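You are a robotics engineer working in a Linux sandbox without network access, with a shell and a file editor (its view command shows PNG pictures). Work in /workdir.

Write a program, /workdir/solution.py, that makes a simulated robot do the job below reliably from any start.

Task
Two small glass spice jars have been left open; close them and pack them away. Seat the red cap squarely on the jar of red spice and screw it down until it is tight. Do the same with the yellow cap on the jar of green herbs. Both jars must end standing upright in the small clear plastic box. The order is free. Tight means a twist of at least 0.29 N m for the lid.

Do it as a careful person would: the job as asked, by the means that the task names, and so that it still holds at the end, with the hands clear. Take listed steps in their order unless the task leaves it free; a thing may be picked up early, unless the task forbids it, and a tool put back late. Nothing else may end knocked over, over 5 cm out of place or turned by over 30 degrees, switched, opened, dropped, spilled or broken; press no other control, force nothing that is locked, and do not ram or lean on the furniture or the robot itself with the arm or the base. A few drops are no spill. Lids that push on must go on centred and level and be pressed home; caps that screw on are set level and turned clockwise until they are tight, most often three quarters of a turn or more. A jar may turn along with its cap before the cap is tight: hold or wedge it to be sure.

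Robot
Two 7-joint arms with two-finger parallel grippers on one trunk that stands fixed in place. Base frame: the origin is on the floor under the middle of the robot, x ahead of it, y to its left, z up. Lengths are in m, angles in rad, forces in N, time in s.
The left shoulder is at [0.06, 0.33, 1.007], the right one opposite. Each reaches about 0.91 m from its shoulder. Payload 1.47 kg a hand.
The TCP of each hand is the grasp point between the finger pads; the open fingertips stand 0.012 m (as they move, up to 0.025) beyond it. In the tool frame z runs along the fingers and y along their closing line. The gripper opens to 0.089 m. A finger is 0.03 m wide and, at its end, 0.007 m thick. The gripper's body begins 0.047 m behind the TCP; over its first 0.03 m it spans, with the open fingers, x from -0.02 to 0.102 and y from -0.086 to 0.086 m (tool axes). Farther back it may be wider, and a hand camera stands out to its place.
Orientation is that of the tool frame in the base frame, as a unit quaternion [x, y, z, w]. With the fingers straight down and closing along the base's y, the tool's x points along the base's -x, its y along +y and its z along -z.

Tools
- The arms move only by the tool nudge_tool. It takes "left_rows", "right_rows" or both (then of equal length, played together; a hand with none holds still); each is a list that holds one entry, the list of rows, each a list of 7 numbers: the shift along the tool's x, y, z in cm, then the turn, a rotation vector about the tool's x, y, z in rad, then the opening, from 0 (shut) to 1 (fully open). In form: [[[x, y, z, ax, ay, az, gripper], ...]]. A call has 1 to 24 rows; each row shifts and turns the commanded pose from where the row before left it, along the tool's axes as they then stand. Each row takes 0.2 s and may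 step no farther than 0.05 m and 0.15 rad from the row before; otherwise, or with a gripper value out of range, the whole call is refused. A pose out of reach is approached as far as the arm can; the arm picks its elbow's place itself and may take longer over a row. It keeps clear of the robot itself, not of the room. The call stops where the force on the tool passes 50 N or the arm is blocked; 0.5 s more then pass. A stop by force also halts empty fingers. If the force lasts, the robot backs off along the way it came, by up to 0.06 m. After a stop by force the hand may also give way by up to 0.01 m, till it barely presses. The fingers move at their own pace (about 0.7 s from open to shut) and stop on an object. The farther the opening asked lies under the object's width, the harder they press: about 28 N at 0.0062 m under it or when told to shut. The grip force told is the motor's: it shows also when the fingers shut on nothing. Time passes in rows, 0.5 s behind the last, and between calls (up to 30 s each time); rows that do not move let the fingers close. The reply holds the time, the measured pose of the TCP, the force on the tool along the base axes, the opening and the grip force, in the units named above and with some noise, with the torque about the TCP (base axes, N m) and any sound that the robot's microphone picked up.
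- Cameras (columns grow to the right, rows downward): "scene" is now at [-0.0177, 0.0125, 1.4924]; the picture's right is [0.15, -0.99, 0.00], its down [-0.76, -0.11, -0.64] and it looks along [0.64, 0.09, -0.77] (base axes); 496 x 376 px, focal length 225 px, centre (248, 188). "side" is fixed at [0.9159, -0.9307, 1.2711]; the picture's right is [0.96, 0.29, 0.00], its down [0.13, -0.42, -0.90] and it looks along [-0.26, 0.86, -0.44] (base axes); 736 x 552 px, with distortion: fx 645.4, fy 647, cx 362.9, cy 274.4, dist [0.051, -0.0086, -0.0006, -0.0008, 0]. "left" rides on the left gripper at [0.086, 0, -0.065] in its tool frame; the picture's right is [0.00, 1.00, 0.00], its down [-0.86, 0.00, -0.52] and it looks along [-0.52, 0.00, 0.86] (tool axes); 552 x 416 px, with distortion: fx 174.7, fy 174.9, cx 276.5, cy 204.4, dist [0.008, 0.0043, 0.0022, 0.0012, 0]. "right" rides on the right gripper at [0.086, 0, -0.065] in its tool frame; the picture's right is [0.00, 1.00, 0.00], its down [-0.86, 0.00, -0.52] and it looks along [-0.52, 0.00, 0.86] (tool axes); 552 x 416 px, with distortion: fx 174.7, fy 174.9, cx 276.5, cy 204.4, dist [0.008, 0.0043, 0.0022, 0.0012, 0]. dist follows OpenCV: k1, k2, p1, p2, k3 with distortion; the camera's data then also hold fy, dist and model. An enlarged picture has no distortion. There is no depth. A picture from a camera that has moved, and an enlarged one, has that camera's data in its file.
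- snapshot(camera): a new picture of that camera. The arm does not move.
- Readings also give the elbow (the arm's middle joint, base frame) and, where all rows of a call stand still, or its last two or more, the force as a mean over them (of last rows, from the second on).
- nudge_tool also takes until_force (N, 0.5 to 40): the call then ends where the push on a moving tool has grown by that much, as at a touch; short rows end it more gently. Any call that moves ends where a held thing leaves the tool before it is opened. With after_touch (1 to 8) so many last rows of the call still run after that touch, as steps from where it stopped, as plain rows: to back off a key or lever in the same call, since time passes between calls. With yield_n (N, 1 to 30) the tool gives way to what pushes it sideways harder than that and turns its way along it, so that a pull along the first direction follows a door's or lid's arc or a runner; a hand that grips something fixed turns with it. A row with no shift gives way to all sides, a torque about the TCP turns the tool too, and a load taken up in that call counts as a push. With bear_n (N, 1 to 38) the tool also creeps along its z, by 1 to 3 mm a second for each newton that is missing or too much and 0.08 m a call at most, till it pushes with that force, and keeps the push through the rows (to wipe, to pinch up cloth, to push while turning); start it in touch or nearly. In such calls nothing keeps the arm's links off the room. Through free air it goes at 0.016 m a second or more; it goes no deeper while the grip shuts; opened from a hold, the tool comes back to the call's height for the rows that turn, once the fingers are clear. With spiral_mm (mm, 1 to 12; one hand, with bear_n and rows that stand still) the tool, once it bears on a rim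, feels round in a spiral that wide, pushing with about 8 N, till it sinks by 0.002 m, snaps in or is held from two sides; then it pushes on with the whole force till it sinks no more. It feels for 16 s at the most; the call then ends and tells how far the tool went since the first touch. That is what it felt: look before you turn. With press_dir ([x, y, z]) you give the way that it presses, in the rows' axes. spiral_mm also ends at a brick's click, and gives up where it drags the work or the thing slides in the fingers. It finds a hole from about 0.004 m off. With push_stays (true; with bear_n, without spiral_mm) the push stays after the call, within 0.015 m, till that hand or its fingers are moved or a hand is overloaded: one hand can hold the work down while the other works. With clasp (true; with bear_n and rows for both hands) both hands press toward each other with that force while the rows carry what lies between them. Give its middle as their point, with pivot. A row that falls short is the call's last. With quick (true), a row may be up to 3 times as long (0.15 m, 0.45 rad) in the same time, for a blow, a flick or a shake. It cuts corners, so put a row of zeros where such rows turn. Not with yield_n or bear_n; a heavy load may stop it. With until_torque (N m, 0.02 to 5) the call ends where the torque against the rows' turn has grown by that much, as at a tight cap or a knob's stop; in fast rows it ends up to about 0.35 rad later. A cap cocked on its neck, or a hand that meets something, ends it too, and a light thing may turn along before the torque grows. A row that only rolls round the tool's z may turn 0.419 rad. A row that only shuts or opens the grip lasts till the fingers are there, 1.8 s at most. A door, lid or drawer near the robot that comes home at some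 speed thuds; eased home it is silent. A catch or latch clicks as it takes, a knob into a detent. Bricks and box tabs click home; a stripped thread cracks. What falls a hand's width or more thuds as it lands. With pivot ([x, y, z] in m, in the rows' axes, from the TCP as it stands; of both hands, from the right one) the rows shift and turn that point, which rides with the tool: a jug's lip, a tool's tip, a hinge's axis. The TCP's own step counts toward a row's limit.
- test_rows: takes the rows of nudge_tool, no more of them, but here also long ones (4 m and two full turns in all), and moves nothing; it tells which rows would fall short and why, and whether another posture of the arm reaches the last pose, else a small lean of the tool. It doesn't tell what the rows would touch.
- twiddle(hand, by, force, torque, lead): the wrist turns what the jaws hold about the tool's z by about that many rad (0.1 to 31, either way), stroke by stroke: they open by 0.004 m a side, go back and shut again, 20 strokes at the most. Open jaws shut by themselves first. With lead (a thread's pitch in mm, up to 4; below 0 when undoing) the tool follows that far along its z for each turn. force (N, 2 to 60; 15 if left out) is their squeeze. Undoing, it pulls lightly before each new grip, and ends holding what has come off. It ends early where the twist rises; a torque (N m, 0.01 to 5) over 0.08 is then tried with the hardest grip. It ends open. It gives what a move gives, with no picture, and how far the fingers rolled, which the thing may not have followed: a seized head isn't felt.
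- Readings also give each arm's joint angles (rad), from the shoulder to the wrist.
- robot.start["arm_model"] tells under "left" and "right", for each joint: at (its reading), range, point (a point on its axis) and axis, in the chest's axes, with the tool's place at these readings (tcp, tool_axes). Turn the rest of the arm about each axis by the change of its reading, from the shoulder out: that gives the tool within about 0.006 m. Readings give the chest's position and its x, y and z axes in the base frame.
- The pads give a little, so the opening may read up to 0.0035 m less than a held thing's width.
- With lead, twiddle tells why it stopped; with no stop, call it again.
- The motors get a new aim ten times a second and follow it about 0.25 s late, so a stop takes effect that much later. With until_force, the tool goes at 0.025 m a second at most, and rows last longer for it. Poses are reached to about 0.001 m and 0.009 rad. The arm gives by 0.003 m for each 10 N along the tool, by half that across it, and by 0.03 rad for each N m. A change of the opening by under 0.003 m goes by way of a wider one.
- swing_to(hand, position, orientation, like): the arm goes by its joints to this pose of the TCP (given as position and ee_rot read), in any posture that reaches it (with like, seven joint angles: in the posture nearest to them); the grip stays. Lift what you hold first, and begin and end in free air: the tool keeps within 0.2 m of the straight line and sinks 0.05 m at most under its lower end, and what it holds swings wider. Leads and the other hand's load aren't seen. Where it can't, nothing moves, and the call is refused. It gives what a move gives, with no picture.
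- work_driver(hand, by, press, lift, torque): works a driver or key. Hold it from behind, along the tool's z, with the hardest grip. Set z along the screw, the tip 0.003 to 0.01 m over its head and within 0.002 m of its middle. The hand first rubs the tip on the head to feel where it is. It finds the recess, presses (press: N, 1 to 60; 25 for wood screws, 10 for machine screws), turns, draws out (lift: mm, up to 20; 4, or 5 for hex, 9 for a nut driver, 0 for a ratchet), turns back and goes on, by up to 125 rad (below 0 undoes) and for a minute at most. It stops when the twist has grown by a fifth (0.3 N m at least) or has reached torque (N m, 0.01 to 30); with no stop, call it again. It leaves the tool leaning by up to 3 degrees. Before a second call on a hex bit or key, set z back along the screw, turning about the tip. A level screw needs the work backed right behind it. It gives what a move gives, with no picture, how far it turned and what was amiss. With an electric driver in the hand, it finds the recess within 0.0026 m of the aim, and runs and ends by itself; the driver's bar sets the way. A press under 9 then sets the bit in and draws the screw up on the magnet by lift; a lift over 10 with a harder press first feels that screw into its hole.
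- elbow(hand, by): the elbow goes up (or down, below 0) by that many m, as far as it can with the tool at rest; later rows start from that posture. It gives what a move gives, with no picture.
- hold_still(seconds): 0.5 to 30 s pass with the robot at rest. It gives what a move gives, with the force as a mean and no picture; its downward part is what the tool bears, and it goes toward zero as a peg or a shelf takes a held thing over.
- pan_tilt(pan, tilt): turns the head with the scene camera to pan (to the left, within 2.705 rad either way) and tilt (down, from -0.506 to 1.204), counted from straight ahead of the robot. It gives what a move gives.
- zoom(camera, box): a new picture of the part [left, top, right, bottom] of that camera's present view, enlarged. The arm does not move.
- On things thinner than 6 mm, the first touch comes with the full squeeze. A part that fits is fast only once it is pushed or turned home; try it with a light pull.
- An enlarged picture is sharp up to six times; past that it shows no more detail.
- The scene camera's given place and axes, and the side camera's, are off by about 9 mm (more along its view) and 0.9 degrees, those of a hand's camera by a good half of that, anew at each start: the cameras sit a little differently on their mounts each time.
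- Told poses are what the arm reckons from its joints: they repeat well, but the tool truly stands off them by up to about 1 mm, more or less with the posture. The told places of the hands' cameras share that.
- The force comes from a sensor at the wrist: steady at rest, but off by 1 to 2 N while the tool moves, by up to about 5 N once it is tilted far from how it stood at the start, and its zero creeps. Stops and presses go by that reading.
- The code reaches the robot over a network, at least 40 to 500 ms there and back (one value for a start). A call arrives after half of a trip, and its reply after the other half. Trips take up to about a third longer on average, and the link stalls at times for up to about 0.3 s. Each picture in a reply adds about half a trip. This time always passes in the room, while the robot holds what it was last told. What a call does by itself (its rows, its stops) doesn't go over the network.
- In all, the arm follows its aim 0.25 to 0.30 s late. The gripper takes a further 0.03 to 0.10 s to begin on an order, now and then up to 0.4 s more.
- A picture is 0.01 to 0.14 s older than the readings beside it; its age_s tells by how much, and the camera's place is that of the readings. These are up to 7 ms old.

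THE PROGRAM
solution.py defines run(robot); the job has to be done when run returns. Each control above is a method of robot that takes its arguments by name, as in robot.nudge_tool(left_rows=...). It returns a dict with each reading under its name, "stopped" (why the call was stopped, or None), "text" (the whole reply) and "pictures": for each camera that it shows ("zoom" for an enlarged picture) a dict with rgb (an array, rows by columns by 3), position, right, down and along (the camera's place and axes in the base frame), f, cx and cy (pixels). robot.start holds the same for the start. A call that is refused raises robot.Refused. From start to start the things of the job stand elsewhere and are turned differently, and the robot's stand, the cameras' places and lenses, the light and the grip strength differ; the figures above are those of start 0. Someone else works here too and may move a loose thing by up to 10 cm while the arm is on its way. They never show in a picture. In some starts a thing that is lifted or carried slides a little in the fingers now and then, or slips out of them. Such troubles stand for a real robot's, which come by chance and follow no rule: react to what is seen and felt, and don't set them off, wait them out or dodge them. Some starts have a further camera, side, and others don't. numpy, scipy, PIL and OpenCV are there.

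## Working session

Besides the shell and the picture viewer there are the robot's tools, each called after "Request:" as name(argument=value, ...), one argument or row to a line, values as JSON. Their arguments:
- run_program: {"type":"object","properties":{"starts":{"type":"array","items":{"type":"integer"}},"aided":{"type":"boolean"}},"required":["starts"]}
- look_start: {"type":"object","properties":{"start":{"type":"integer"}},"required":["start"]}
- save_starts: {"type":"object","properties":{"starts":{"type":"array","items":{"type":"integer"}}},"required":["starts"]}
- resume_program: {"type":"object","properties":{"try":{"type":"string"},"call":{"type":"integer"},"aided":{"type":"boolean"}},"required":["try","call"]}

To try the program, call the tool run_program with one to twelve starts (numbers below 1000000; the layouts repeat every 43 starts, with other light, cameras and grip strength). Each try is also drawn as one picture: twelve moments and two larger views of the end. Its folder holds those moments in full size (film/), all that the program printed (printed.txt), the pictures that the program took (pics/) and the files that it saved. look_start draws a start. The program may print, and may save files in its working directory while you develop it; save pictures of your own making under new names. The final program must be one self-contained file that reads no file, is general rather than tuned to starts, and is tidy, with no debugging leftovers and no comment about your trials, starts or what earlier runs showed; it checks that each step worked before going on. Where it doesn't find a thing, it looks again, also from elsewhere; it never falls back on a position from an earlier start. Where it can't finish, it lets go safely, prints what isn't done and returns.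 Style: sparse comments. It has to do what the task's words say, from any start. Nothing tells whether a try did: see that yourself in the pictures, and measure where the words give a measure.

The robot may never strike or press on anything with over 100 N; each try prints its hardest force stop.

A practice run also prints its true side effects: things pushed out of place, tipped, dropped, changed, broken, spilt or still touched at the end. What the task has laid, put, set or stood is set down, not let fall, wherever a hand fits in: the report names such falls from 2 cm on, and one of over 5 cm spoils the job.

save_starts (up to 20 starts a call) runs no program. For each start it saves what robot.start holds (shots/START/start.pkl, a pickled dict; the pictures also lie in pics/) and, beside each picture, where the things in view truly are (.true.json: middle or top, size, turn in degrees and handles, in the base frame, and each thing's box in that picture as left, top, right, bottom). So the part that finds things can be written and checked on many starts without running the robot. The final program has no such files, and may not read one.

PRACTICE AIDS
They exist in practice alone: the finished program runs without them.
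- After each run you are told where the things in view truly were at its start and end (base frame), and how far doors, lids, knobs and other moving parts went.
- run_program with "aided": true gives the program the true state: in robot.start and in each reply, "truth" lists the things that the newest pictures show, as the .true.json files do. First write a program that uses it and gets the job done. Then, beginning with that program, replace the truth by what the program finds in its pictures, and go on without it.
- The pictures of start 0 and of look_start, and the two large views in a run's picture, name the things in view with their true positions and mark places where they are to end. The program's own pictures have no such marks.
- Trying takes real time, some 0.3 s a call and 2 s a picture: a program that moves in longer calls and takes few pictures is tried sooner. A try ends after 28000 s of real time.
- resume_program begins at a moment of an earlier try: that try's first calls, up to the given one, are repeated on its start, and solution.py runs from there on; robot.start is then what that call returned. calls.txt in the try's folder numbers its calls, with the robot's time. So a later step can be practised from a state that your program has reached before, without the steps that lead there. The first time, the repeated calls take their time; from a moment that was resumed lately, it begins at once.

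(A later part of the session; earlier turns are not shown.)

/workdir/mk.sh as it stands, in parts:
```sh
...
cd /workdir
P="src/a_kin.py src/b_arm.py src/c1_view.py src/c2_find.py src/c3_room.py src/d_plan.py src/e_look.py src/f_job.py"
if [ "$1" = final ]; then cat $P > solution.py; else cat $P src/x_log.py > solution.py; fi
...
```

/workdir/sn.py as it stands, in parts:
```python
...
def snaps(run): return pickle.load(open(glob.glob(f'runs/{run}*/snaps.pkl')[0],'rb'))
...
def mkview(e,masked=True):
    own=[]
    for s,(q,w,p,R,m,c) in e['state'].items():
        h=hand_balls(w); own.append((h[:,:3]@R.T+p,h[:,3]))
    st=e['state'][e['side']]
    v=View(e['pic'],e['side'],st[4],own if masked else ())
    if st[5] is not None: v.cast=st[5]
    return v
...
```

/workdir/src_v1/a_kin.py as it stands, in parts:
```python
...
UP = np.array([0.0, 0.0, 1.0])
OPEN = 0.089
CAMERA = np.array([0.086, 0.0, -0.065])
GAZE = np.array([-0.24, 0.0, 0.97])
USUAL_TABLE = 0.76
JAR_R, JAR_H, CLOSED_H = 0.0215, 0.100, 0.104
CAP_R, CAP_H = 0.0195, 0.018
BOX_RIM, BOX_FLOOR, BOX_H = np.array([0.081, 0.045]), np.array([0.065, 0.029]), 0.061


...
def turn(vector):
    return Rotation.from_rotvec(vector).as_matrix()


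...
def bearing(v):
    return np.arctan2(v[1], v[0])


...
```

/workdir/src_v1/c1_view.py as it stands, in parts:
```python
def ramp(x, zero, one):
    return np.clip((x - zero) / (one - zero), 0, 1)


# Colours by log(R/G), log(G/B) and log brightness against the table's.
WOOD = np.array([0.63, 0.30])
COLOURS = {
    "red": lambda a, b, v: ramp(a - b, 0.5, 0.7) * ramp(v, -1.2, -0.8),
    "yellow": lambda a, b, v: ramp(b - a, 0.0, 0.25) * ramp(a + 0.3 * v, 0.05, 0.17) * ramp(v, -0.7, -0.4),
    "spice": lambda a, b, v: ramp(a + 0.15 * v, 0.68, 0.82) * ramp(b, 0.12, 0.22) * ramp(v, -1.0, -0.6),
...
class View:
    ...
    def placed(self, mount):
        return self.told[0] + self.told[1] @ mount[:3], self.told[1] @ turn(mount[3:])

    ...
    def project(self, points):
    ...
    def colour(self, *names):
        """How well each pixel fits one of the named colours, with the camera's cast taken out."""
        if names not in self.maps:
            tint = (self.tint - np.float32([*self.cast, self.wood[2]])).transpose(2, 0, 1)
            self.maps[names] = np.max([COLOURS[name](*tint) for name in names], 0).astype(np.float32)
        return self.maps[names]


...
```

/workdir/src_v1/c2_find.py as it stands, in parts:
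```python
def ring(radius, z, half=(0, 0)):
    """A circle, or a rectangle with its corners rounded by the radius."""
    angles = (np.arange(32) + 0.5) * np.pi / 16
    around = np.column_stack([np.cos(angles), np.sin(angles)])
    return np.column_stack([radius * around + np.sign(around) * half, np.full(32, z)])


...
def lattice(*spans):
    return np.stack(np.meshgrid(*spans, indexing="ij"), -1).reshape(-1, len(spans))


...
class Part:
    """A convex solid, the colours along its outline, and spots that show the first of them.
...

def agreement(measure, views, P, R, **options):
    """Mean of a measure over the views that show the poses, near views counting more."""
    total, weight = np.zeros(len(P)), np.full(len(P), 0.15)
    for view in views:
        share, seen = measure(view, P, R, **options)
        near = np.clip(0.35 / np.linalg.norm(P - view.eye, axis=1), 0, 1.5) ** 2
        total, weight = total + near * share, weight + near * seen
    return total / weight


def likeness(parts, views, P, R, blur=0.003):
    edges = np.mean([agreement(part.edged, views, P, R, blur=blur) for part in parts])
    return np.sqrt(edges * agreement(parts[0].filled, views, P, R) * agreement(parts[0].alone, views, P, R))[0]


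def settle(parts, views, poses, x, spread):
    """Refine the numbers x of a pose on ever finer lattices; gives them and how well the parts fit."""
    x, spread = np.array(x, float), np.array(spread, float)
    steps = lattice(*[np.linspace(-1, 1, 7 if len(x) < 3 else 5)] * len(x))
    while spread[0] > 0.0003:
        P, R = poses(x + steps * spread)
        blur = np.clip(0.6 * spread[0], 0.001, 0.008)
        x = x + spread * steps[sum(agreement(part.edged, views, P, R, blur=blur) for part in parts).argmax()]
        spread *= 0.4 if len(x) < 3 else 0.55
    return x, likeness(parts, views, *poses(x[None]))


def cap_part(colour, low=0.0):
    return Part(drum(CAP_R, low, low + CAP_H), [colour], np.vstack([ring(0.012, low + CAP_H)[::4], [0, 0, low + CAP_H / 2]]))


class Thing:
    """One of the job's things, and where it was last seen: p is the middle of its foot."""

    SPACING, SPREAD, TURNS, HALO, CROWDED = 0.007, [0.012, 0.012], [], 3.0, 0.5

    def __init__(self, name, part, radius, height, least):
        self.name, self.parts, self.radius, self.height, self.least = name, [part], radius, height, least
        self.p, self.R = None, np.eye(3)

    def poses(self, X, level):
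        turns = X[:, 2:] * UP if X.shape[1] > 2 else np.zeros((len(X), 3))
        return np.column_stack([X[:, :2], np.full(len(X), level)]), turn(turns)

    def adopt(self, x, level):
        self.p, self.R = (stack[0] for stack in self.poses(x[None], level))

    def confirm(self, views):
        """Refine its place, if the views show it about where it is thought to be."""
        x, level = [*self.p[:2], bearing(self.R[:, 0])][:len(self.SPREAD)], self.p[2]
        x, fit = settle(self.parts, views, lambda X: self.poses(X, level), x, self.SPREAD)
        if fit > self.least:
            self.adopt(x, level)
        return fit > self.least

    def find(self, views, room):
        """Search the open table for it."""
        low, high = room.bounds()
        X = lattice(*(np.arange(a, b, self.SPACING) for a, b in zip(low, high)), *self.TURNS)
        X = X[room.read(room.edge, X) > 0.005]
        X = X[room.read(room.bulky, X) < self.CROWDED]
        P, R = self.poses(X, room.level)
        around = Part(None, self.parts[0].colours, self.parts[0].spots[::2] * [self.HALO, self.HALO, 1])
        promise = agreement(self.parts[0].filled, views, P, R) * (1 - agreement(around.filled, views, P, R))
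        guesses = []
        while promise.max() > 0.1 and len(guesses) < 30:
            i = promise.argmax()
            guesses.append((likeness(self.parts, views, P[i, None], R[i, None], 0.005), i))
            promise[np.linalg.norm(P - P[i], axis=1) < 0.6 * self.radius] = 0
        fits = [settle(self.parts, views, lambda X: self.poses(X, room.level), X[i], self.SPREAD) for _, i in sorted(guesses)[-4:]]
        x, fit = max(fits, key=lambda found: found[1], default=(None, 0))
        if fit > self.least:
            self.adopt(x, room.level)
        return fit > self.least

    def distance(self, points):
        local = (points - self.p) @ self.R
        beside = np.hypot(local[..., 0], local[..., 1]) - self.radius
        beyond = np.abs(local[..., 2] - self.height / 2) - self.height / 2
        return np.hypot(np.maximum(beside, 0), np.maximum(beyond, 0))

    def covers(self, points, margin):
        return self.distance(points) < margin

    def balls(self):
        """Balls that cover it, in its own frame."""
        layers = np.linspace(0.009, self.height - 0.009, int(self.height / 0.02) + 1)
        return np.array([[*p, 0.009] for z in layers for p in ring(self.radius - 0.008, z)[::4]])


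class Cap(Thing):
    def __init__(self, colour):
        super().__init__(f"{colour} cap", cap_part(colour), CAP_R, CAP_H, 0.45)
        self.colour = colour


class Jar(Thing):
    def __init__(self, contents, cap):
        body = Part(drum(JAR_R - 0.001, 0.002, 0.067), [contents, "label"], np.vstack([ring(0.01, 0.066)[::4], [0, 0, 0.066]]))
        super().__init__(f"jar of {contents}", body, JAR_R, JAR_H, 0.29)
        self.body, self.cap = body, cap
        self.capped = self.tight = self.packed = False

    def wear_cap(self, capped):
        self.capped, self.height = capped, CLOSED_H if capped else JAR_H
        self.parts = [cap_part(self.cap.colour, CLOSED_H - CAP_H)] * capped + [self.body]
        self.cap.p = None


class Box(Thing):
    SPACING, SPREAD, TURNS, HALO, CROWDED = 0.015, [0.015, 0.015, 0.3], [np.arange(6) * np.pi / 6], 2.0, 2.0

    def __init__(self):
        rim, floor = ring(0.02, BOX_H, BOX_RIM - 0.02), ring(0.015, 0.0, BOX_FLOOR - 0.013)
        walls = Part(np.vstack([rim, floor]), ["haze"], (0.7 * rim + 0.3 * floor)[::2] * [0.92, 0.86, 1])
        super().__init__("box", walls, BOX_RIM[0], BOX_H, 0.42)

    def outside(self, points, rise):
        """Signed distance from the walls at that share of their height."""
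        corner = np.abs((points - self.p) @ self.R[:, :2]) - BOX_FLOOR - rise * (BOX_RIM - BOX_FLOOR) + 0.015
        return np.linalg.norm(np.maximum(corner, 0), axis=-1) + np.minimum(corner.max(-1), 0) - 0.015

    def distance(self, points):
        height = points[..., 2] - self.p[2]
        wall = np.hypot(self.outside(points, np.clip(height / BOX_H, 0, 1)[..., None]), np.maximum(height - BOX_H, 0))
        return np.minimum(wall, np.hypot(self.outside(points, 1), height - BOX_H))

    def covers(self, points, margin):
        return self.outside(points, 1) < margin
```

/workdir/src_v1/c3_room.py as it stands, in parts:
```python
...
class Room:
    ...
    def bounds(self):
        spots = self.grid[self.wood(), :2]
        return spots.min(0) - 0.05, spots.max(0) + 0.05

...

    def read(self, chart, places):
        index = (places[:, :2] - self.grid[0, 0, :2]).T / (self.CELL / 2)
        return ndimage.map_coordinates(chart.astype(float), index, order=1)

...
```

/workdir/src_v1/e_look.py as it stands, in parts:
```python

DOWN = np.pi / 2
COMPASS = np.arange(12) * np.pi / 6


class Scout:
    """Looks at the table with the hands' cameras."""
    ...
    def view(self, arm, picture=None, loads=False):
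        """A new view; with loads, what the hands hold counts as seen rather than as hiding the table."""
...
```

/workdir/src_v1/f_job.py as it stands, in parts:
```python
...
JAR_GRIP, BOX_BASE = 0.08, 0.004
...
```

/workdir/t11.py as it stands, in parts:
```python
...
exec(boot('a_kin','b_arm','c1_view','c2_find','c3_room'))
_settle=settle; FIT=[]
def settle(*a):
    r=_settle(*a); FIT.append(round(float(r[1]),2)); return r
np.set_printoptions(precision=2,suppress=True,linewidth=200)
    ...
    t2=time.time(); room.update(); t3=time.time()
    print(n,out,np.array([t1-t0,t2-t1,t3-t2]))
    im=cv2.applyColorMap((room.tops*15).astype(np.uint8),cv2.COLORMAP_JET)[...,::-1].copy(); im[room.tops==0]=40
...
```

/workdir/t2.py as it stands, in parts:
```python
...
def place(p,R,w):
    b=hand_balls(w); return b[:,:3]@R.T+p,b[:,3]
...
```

View /workdir/v/a.png

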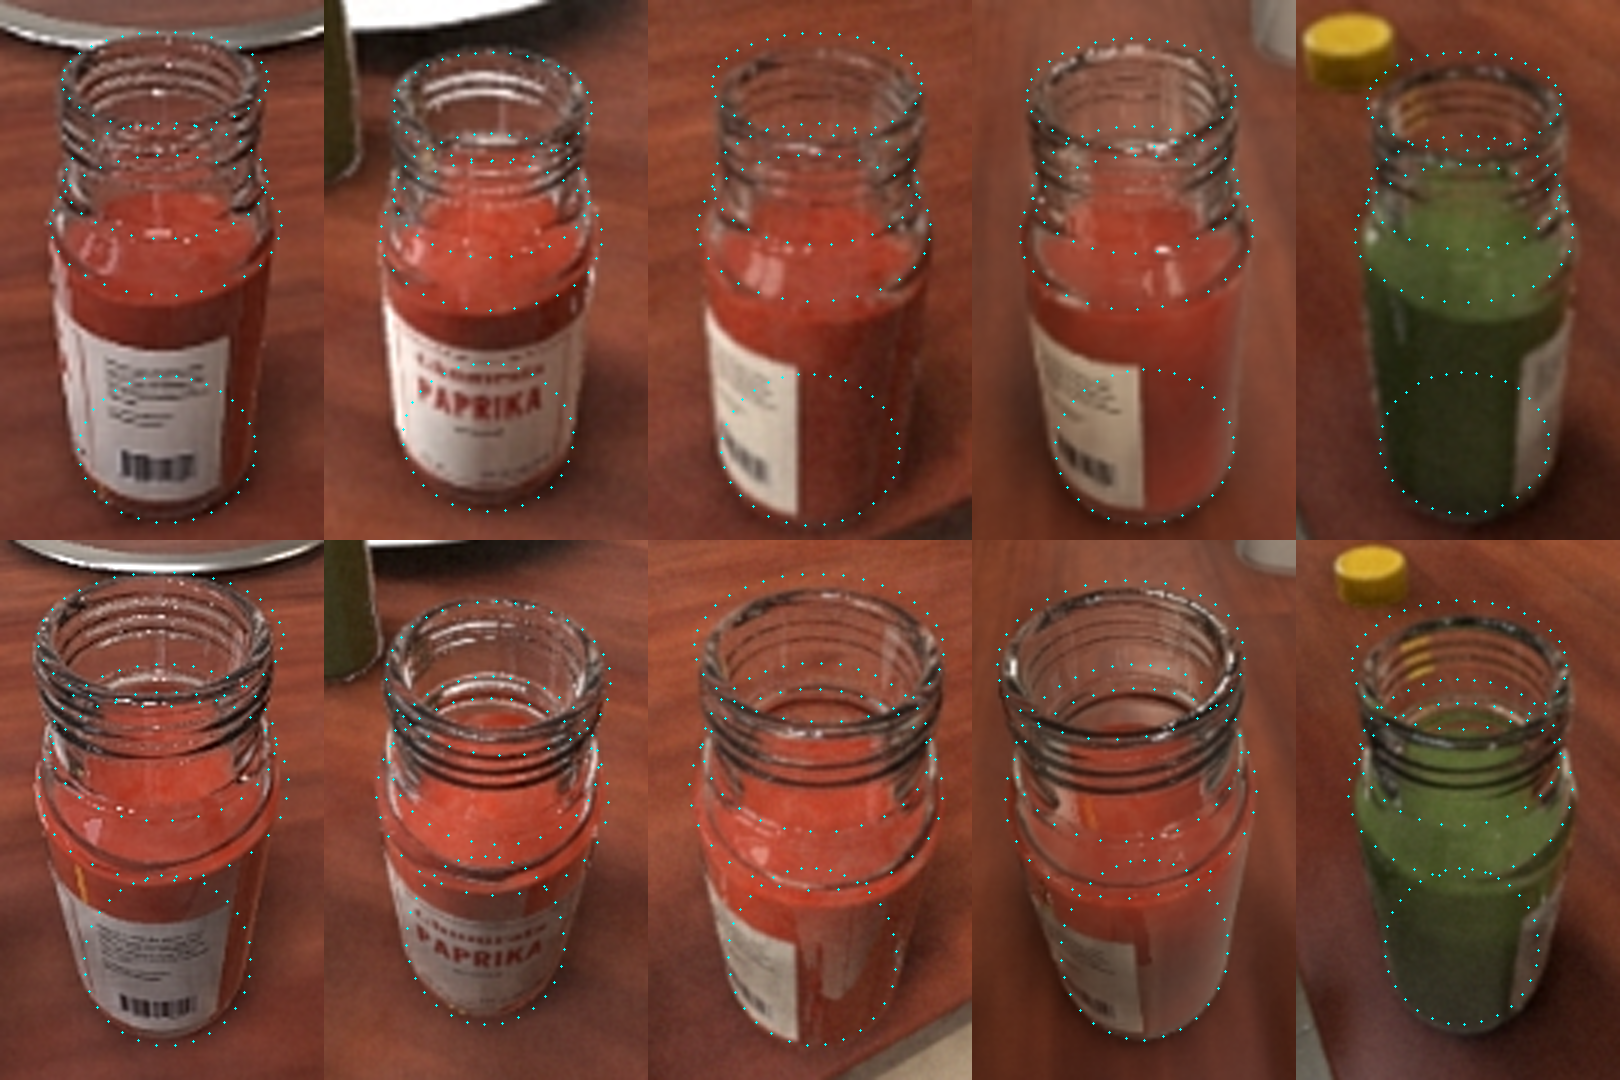

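```bash
cd /workdir && python3 - <<'E'
s=open('src/c1_view.py').read()
s=s.replace('''# Colours by log(R/G), log(G/B) and log brightness against the table's.
WOOD = np.array([0.63, 0.30])
COLOURS = {
    "red": lambda a, b, v: ramp(a - b, 0.5, 0.7) * ramp(v, -1.2, -0.8),
''','''def hue(a, b):
    """From 0 (red) to 1 (yellow); glare leaves it as it is."""
    return (1 - np.exp(-b)) / np.maximum(np.exp(a) - np.exp(-b), 0.05)


# Colours by log(R/G), log(G/B) and log brightness against the table's.
WOOD = np.array([0.63, 0.30])
COLOURS = {
    "red": lambda a, b, v: ramp(hue(a, b), 0.155, 0.095) * ramp(a + 0.4 * v, 0.25, 0.45) * ramp(v, -1.5, -1.0),
    "glass": lambda a, b, v: ramp(np.hypot(a, b), 0.75, 0.2),
''')
open('src/c1_view.py','w').write(s)

s=open('src/c2_find.py').read()
a=s.index('def agreement(')
s=s[:a]+'''class Rim:
    """The glass ring of an open jar's mouth."""

    def edged(self, view, P, R, blur=0.003):
        pixel = np.linalg.norm(P[0] + JAR_H * R[0, :, 2] - view.eye) / view.f[0]
        step = 0.0015 + max(blur, 1.5 * pixel)
        inner, on, outer = (view.project(placed(ring(MOUTH_R + d, JAR_H - 0.001), P, R)) for d in (-step, 0, step))
        glass = view.colour("glass")
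        ridge = view.read(glass, on) - (view.read(glass, inner) + view.read(glass, outer)) / 2
        seen = view.read(view.open, on)
        return (seen * np.tanh(3 * ridge)).mean(1), seen.mean(1)


'''+s[a:]
a=s.index('def settle('); b=s.index('def cap_part(')
s=s[:a]+'''def settle(parts, views, poses, x, spread):
    """Refine the numbers x of a pose on ever finer lattices."""
    x, spread = np.array(x, float), np.array(spread, float)
    size = 7 if np.count_nonzero(spread) < 3 else 5
    steps = lattice(*(np.linspace(-1, 1, size) if free else [0] for free in spread))
    while spread[0] > 0.0003:
        P, R = poses(x + steps * spread)
        blur = np.clip(0.6 * spread[0], 0.001, 0.008)
        x = x + spread * steps[sum(agreement(part.edged, views, P, R, blur=blur) for part in parts).argmax()]
        spread *= 2.8 / size
    return x


'''+s[b:]
s=s.replace('''    edges = np.mean([agreement(part.edged, views, P, R, blur=blur) for part in parts])
''','''    edges = max(np.mean([agreement(part.edged, views, P, R, blur=blur) for part in parts]), 0)
''')
a=s.index('class Thing:'); b=s.index('    def distance(self, points):')
s=s[:a]+'''class Thing:
    """One of the job's things, and how it was last seen: p is the middle of its foot, R are its axes."""

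    SPACING, HALO, CROWDED, TILTS = 0.007, 3.0, 0.5, [0]

    def __init__(self, name, parts, radius, height, least):
        self.name, self.parts, self.radius, self.height, self.least = name, parts, radius, height, least
        self.p, self.R = None, np.eye(3)

    middle = property(lambda self: self.p + self.R[:, 2] * self.height / 2)
    tilt = property(lambda self: np.arccos(np.clip(self.R[2, 2], -1, 1)))
    upright = property(lambda self: self.tilt < 0.1)

    def poses(self, X, level):
        """Feet and axes for rows of x and y of its middle, yaw and tilt, as it rests on that level."""
        R = turn(X[:, 2:3] * UP) @ turn(X[:, 3:] * [0, 1, 0])
        rest = self.radius * np.abs(np.sin(X[:, 3])) + self.height / 2 * np.abs(np.cos(X[:, 3]))
        return np.column_stack([X[:, :2], level + rest]) - R[:, :, 2] * self.height / 2, R

    def yaws(self, tilt):
        return COMPASS if np.sin(tilt) > 0.1 else [0]

    def fit(self, views, room, x):
        """The best resting pose near x, and how well it fits the views."""
        level = room.floor(self, np.array([[*x[:2], 0]]))[0]
        spread = [0.012, 0.012, 0.3 * (len(self.yaws(x[3])) > 1), 0.25 * (0.1 < x[3] < 1.5)]
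        x = settle(self.parts, views, lambda X: self.poses(X, level), x, spread)
        P, R = self.poses(x[None], level)
        return likeness(self.parts, views, P, R), P[0], R[0]

    def adopt(self, fit, p, R):
        if fit > self.least:
            self.p, self.R = p, R
        return fit > self.least

    def confirm(self, views, room):
        """Refine its place, if the views show it about where it is thought to be."""
        return self.adopt(*self.fit(views, room, [*self.middle[:2], bearing(self.R[:, 1]) - np.pi / 2, self.tilt]))

    def search(self, views, room, tilt, near):
        """Its best fit with that tilt: on all the open table, or within 0.13 m of a place."""
        low, high = room.bounds() if near is None else (near[:2] - 0.13, near[:2] + 0.13)
        X = lattice(*(np.arange(a, b, self.SPACING) for a, b in zip(low, high)))
        X = X[(room.read(room.edge, X) > 0.005) & (room.read(room.bulky, X) < self.CROWDED)]
        X = np.vstack([np.column_stack([X, np.tile([yaw, tilt], (len(X), 1))]) for yaw in self.yaws(tilt)])
        if not len(X):
            return 0, None, None
        P, R = self.poses(X, room.level)
        first = self.parts[0]
        centre = first.spots.mean(0)
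        around = Part(None, first.colours, centre + (first.spots[::2] - centre) * [self.HALO, self.HALO, 1])
        promise = agreement(first.filled, views, P, R) * (1 - agreement(around.filled, views, P, R))
        guesses = []
        while promise.max() > 0.1 and len(guesses) < 30:
            i = promise.argmax()
            guesses.append((likeness(self.parts, views, P[i, None], R[i, None], 0.005), i))
            promise[np.linalg.norm(P - P[i], axis=1) < 0.6 * self.radius] = 0
        return max([self.fit(views, room, X[i]) for _, i in sorted(guesses)[-4:]], key=first_of, default=(0, None, None))

    def find(self, views, room, tilts=(0,), near=None):
        return self.adopt(*max([self.search(views, room, tilt, near) for tilt in tilts], key=first_of))

'''+s[b:]
s=s.replace('''cap_part(colour), CAP_R, CAP_H, 0.45)''','''[cap_part(colour)], CAP_R, CAP_H, 0.45)''')
s=s.replace('''body, JAR_R, JAR_H, 0.29)''','''[body, Rim()], JAR_R, JAR_H, 0.29)''')
s=s.replace('''[cap_part(self.cap.colour, CLOSED_H - CAP_H)] * capped + [self.body]''','''[cap_part(self.cap.colour, CLOSED_H - CAP_H), self.body] if capped else [self.body, Rim()]''')
s=s.replace('''    SPACING, SPREAD, TURNS, HALO, CROWDED = 0.015, [0.015, 0.015, 0.3], [np.arange(6) * np.pi / 6], 2.0, 2.0
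''','''    SPACING, HALO, CROWDED = 0.015, 2.0, 2.0
''')
s=s.replace('''"box", walls, BOX_RIM[0], BOX_H, 0.42)
''','''"box", [walls], BOX_RIM[0], BOX_H, 0.42)

    def yaws(self, tilt):
        return COMPASS[:6]
''')
open('src/c2_find.py','w').write(s)

s=open('src/a_kin.py').read()
s=s.replace("JAR_R, JAR_H, CLOSED_H = 0.0215, 0.100, 0.104","JAR_R, JAR_H, MOUTH_R, CLOSED_H = 0.0215, 0.100, 0.0152, 0.104")
s=s.replace("BOX_RIM, BOX_FLOOR, BOX_H = np.array([0.081, 0.045]), np.array([0.065, 0.029]), 0.061\n",
"BOX_RIM, BOX_FLOOR, BOX_H, BOX_BASE = np.array([0.081, 0.045]), np.array([0.065, 0.029]), 0.061, 0.004\n\n\ndef first_of(option):\n    return option[0]\n")
s=s.replace("OPEN = 0.089\n","DOWN = np.pi / 2\nCOMPASS = np.arange(12) * np.pi / 6\nOPEN = 0.089\n")
open('src/a_kin.py','w').write(s)
s=open('src/e_look.py').read()
s=s.replace("DOWN = np.pi / 2\nCOMPASS = np.arange(12) * np.pi / 6\n\n\n","")
open('src/e_look.py','w').write(s)
s=open('src/c3_room.py').read()
s=s.replace('''    def read(self, chart''','''    def floor(self, thing, places):
        """The height that the thing would rest on at these places."""
        box = self.things[-1]
        inside = box.covers(places, 0) if box.p is not None and thing is not box else np.zeros(len(places))
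        return self.level + BOX_BASE * inside

    def read(self, chart''')
open('src/c3_room.py','w').write(s)
s=open('t11.py').read()
s=s.replace('''_settle=settle; FIT=[]
def settle(*a):
    r=_settle(*a); FIT.append(round(float(r[1]),2)); return r''','''_fit=Thing.fit; FIT=[]
def fit(*a):
    r=_fit(*a); FIT.append(round(float(r[0]),2)); return r
Thing.fit=fit''').replace(",np.array([t1-t0,t2-t1,t3-t2])","")
open('t11.py','w').write(s)
E
cat > t15.py <<'E'
"""confirm errors on the close-ups"""
from sn import *
np.set_printoptions(precision=1,suppress=True,linewidth=200)
class Rm:
    def floor(s,t,p): return [s.level]
def mk(name,capped):
    if name=='box': return Box()
    if 'cap' in name: return Cap(name.split()[0])
    j=Jar(name.split()[-1],Cap('red' if 'spice' in name else 'yellow')); j.wear_cap(capped); return j
rng=np.random.default_rng(0)
for run in sys.argv[1:]:
    out=[]
    for k,e in enumerate(snaps(run)):
        if not e['tag'] or e['tag'][0]!='confirm' or e['tag'][1]=='box': continue
        _,name,capped,p0=e['tag']; th=mk(name,capped); v=mkview(e); room=Rm(); room.level=p0[2]
        c=min([np.array(t['centre']) for t in e['truth'] if 'centre' in t and t['name'].endswith('lid' if 'cap' in name else 'jar')],key=lambda c:np.linalg.norm(c-p0),default=None)
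        if c is None: continue
        f,p,R=th.fit([v],room,[*(c[:2]+rng.normal(0,0.003,2)),0,0]); az=bearing(c-v.eye) if np.linalg.norm((c-v.eye)[:2])>0.03 else 0
        out.append(f"{k}:{name.split()[-1 if 'jar' in name else 0]}{'*'*capped} {f:.2f} {((p-c)@turn(az*UP))[:2]*1000}")
    print(run,' | '.join(out))
E
python3 t15.py 013_start6 014_start0 014_start27 014_start36; python3 t11.py
```

```text
013_start6 10:spice 0.43 [1.9 2.3] | 11:spice 0.55 [3.8 1.2] | 12:spice 0.55 [2.2 1.1] | 13:red 0.65 [ 0.  -0.9] | 14:red 0.73 [-1.9  0. ] | 15:red 0.34 [ 7.6 -1.3] | 19:spice* 0.47 [0.9 1.5] | 20:spice* 0.52 [1.4 1.7] | 21:spice* 0.62 [-3.9  1.9]
014_start0 10:spice 0.46 [2.3 1.9] | 11:spice 0.56 [-3.9  1.1] | 12:spice 0.51 [3.2 0.5] | 13:red 0.73 [-0.4 -0.5] | 14:red 0.79 [-0.8 -0.1] | 15:red 0.78 [-1.2  0.1]
014_start27 10:spice 0.43 [-1.6  0.2] | 11:spice 0.55 [-0.7  0.2] | 12:spice 0.57 [-0.8 -0. ] | 13:red 0.71 [1.3 0.7] | 14:red 0.78 [-0.1  0.5] | 15:red 0.73 [0.8 0.3] | 19:spice* 0.48 [ 0.1 -0.6] | 20:spice* 0.60 [ 1.6 -0.2] | 21:spice* 0.00 [2.8 0.3] | 24:spice* 0.53 [0.8 1.1]
014_start36 10:spice 0.28 [-0.  -2.5] | 11:spice 0.48 [1.1 0.4] | 12:spice 0.45 [-0.5 -0.2] | 13:red 0.64 [-0.1 -0.6] | 14:red 0.75 [-0.6 -0.5] | 15:red 0.79 [-0.2 -0.7] | 19:spice* 0.44 [ 0.7 -0.8] | 20:spice* 0.48 [0.2 0.9] | 21:spice* 0.55 [0.8 3. ] | 24:spice* 0.53 [1.  0.4] | 25:herbs 0.59 [-0.9 -1.1] | 26:herbs 0.75 [-2.6 -0.9] | 27:herbs 0.76 [-3.  -0.7] | 28:yellow 0.79 [ 2.2 -0.8] | 29:yellow 0.83 [ 2.  -0.7] | 30:yellow 0.84 [ 1.  -0.7] | 34:herbs* 0.52 [ 1.  -1.4] | 35:herbs* 0.63 [-1.6  0.4] | 36:herbs* 0.66 [-1.7  0.2] | 39:herbs* 0.54 [ 1.6 -1.2]
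0  red [-1.9  2.5][0.76, 0.76, 0.76, 0.76] yellow [1.1 2.1][0.34, 0.83, 0.83, 0.83] paprika [-2.2  2.9][0.15, 0.43, 0.43, 0.43] oregano [-0.3  1.8][0.6, 0.6, 0.6, 0.6] box [-3.8  2.2][0.56, 0.41, 0.23, 0.5]
1  red [1.1 1.5][0.69, 0.69, 0.69, 0.69] yellow [0.2 1.1][0.33, 0.83, 0.83, 0.83] paprika [0.1 1. ][0.14, 0.25, 0.25, 0.37] oregano [0.5 1.3][0.62, 0.62, 0.62, 0.62] box [2.6 3. ][0.29, 0.3, 0.29, 0.73]
12  red [ 1.4 -1.2][0.76, 0.76, 0.76, 0.76] yellow [ 0.7 -0.6][0.83, 0.83, 0.83, 0.83] paprika [-3.  -2.7][0.45, 0.45, 0.45, 0.45] oregano [-1.2 -1.1][0.61, 0.61, 0.61, 0.61] box [-0.6 -2.2][0.43, 0.26, 0.49, 0.76]
13  red [-1.2 -0.9][0.7, 0.7, 0.7, 0.7] yellow [-0.9 -0.4][0.81, 0.39, 0.81, 0.81] paprika [-2.4 -0.9][0.18, 0.2, 0.44, 0.44] oregano [-1.3  0.6][0.56, 0.56, 0.56, 0.56] box [-2.9  0.3][0.25, 0.21, 0.29, 0.63]
20  red [-1.1  2.5][0.7, 0.7, 0.7, 0.7] yellow [-0.1  1.2][0.82, 0.35, 0.82, 0.82] paprika [-0.5  4.3][0.16, 0.41, 0.41, 0.41] oregano [-1.1  0.6][0.5, 0.5, 0.5, 0.5] box [-0.2  1.7][0.24, 0.21, 0.35, 0.63]
25  red [-0.4  0.9][0.78, 0.78, 0.78, 0.78] yellow [-0.3 -0.3][0.68, 0.36, 0.68, 0.68] paprika [-1.3  3. ][0.2, 0.19, 0.44, 0.44] oregano [-0.6  0.4][0.6, 0.6, 0.6, 0.6] box [-0.4  1.6][0.32, 0.23, 0.24, 0.7]
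27  red [-0.1 -0.7][0.73, 0.73, 0.73, 0.73] yellow [ 0.7 -1.1][0.76, 0.76, 0.76, 0.76] paprika [-2.1 -0.2][0.37, 0.19, 0.37, 0.37] oregano [-0.4  0.4][0.63, 0.29, 0.29, 0.63] box [-2.1 -0.3][0.26, 0.24, 0.28, 0.74]
3  red [-2.1 -1.2][0.7, 0.7, 0.7, 0.7] yellow [ 0.6 -0.4][0.42, 0.82, 0.42, 0.82] paprika [-4. -1.][0.16, 0.16, 0.42, 0.42] oregano [-2.  -1.2][0.58, 0.58, 0.58, 0.58] box [-1.9 -2.1][0.21, 0.25, 0.25, 0.59]
33  red [-0.4 -1.4][0.74, 0.74, 0.74, 0.74] yellow [0.5 0.1][0.4, 0.82, 0.82, 0.82] paprika [-0.5 -1.8][0.2, 0.42, 0.42, 0.42] oregano [-0.8 -1. ][0.58, 0.58, 0.58, 0.58] box [-0.6 -0.6][0.25, 0.29, 0.25, 0.67]
39  red [-0.5 -0.1][0.26, 0.63, 0.63, 0.63] yellow [-0.4  0.5][0.83, 0.83, 0.83, 0.83] paprika [-1.9  0. ][0.41, 0.16, 0.41, 0.41] oregano [-1.1 -1. ][0.56, 0.56, 0.56, 0.56] box [-1.5 -0.5][0.24, 0.27, 0.29, 0.68]
```

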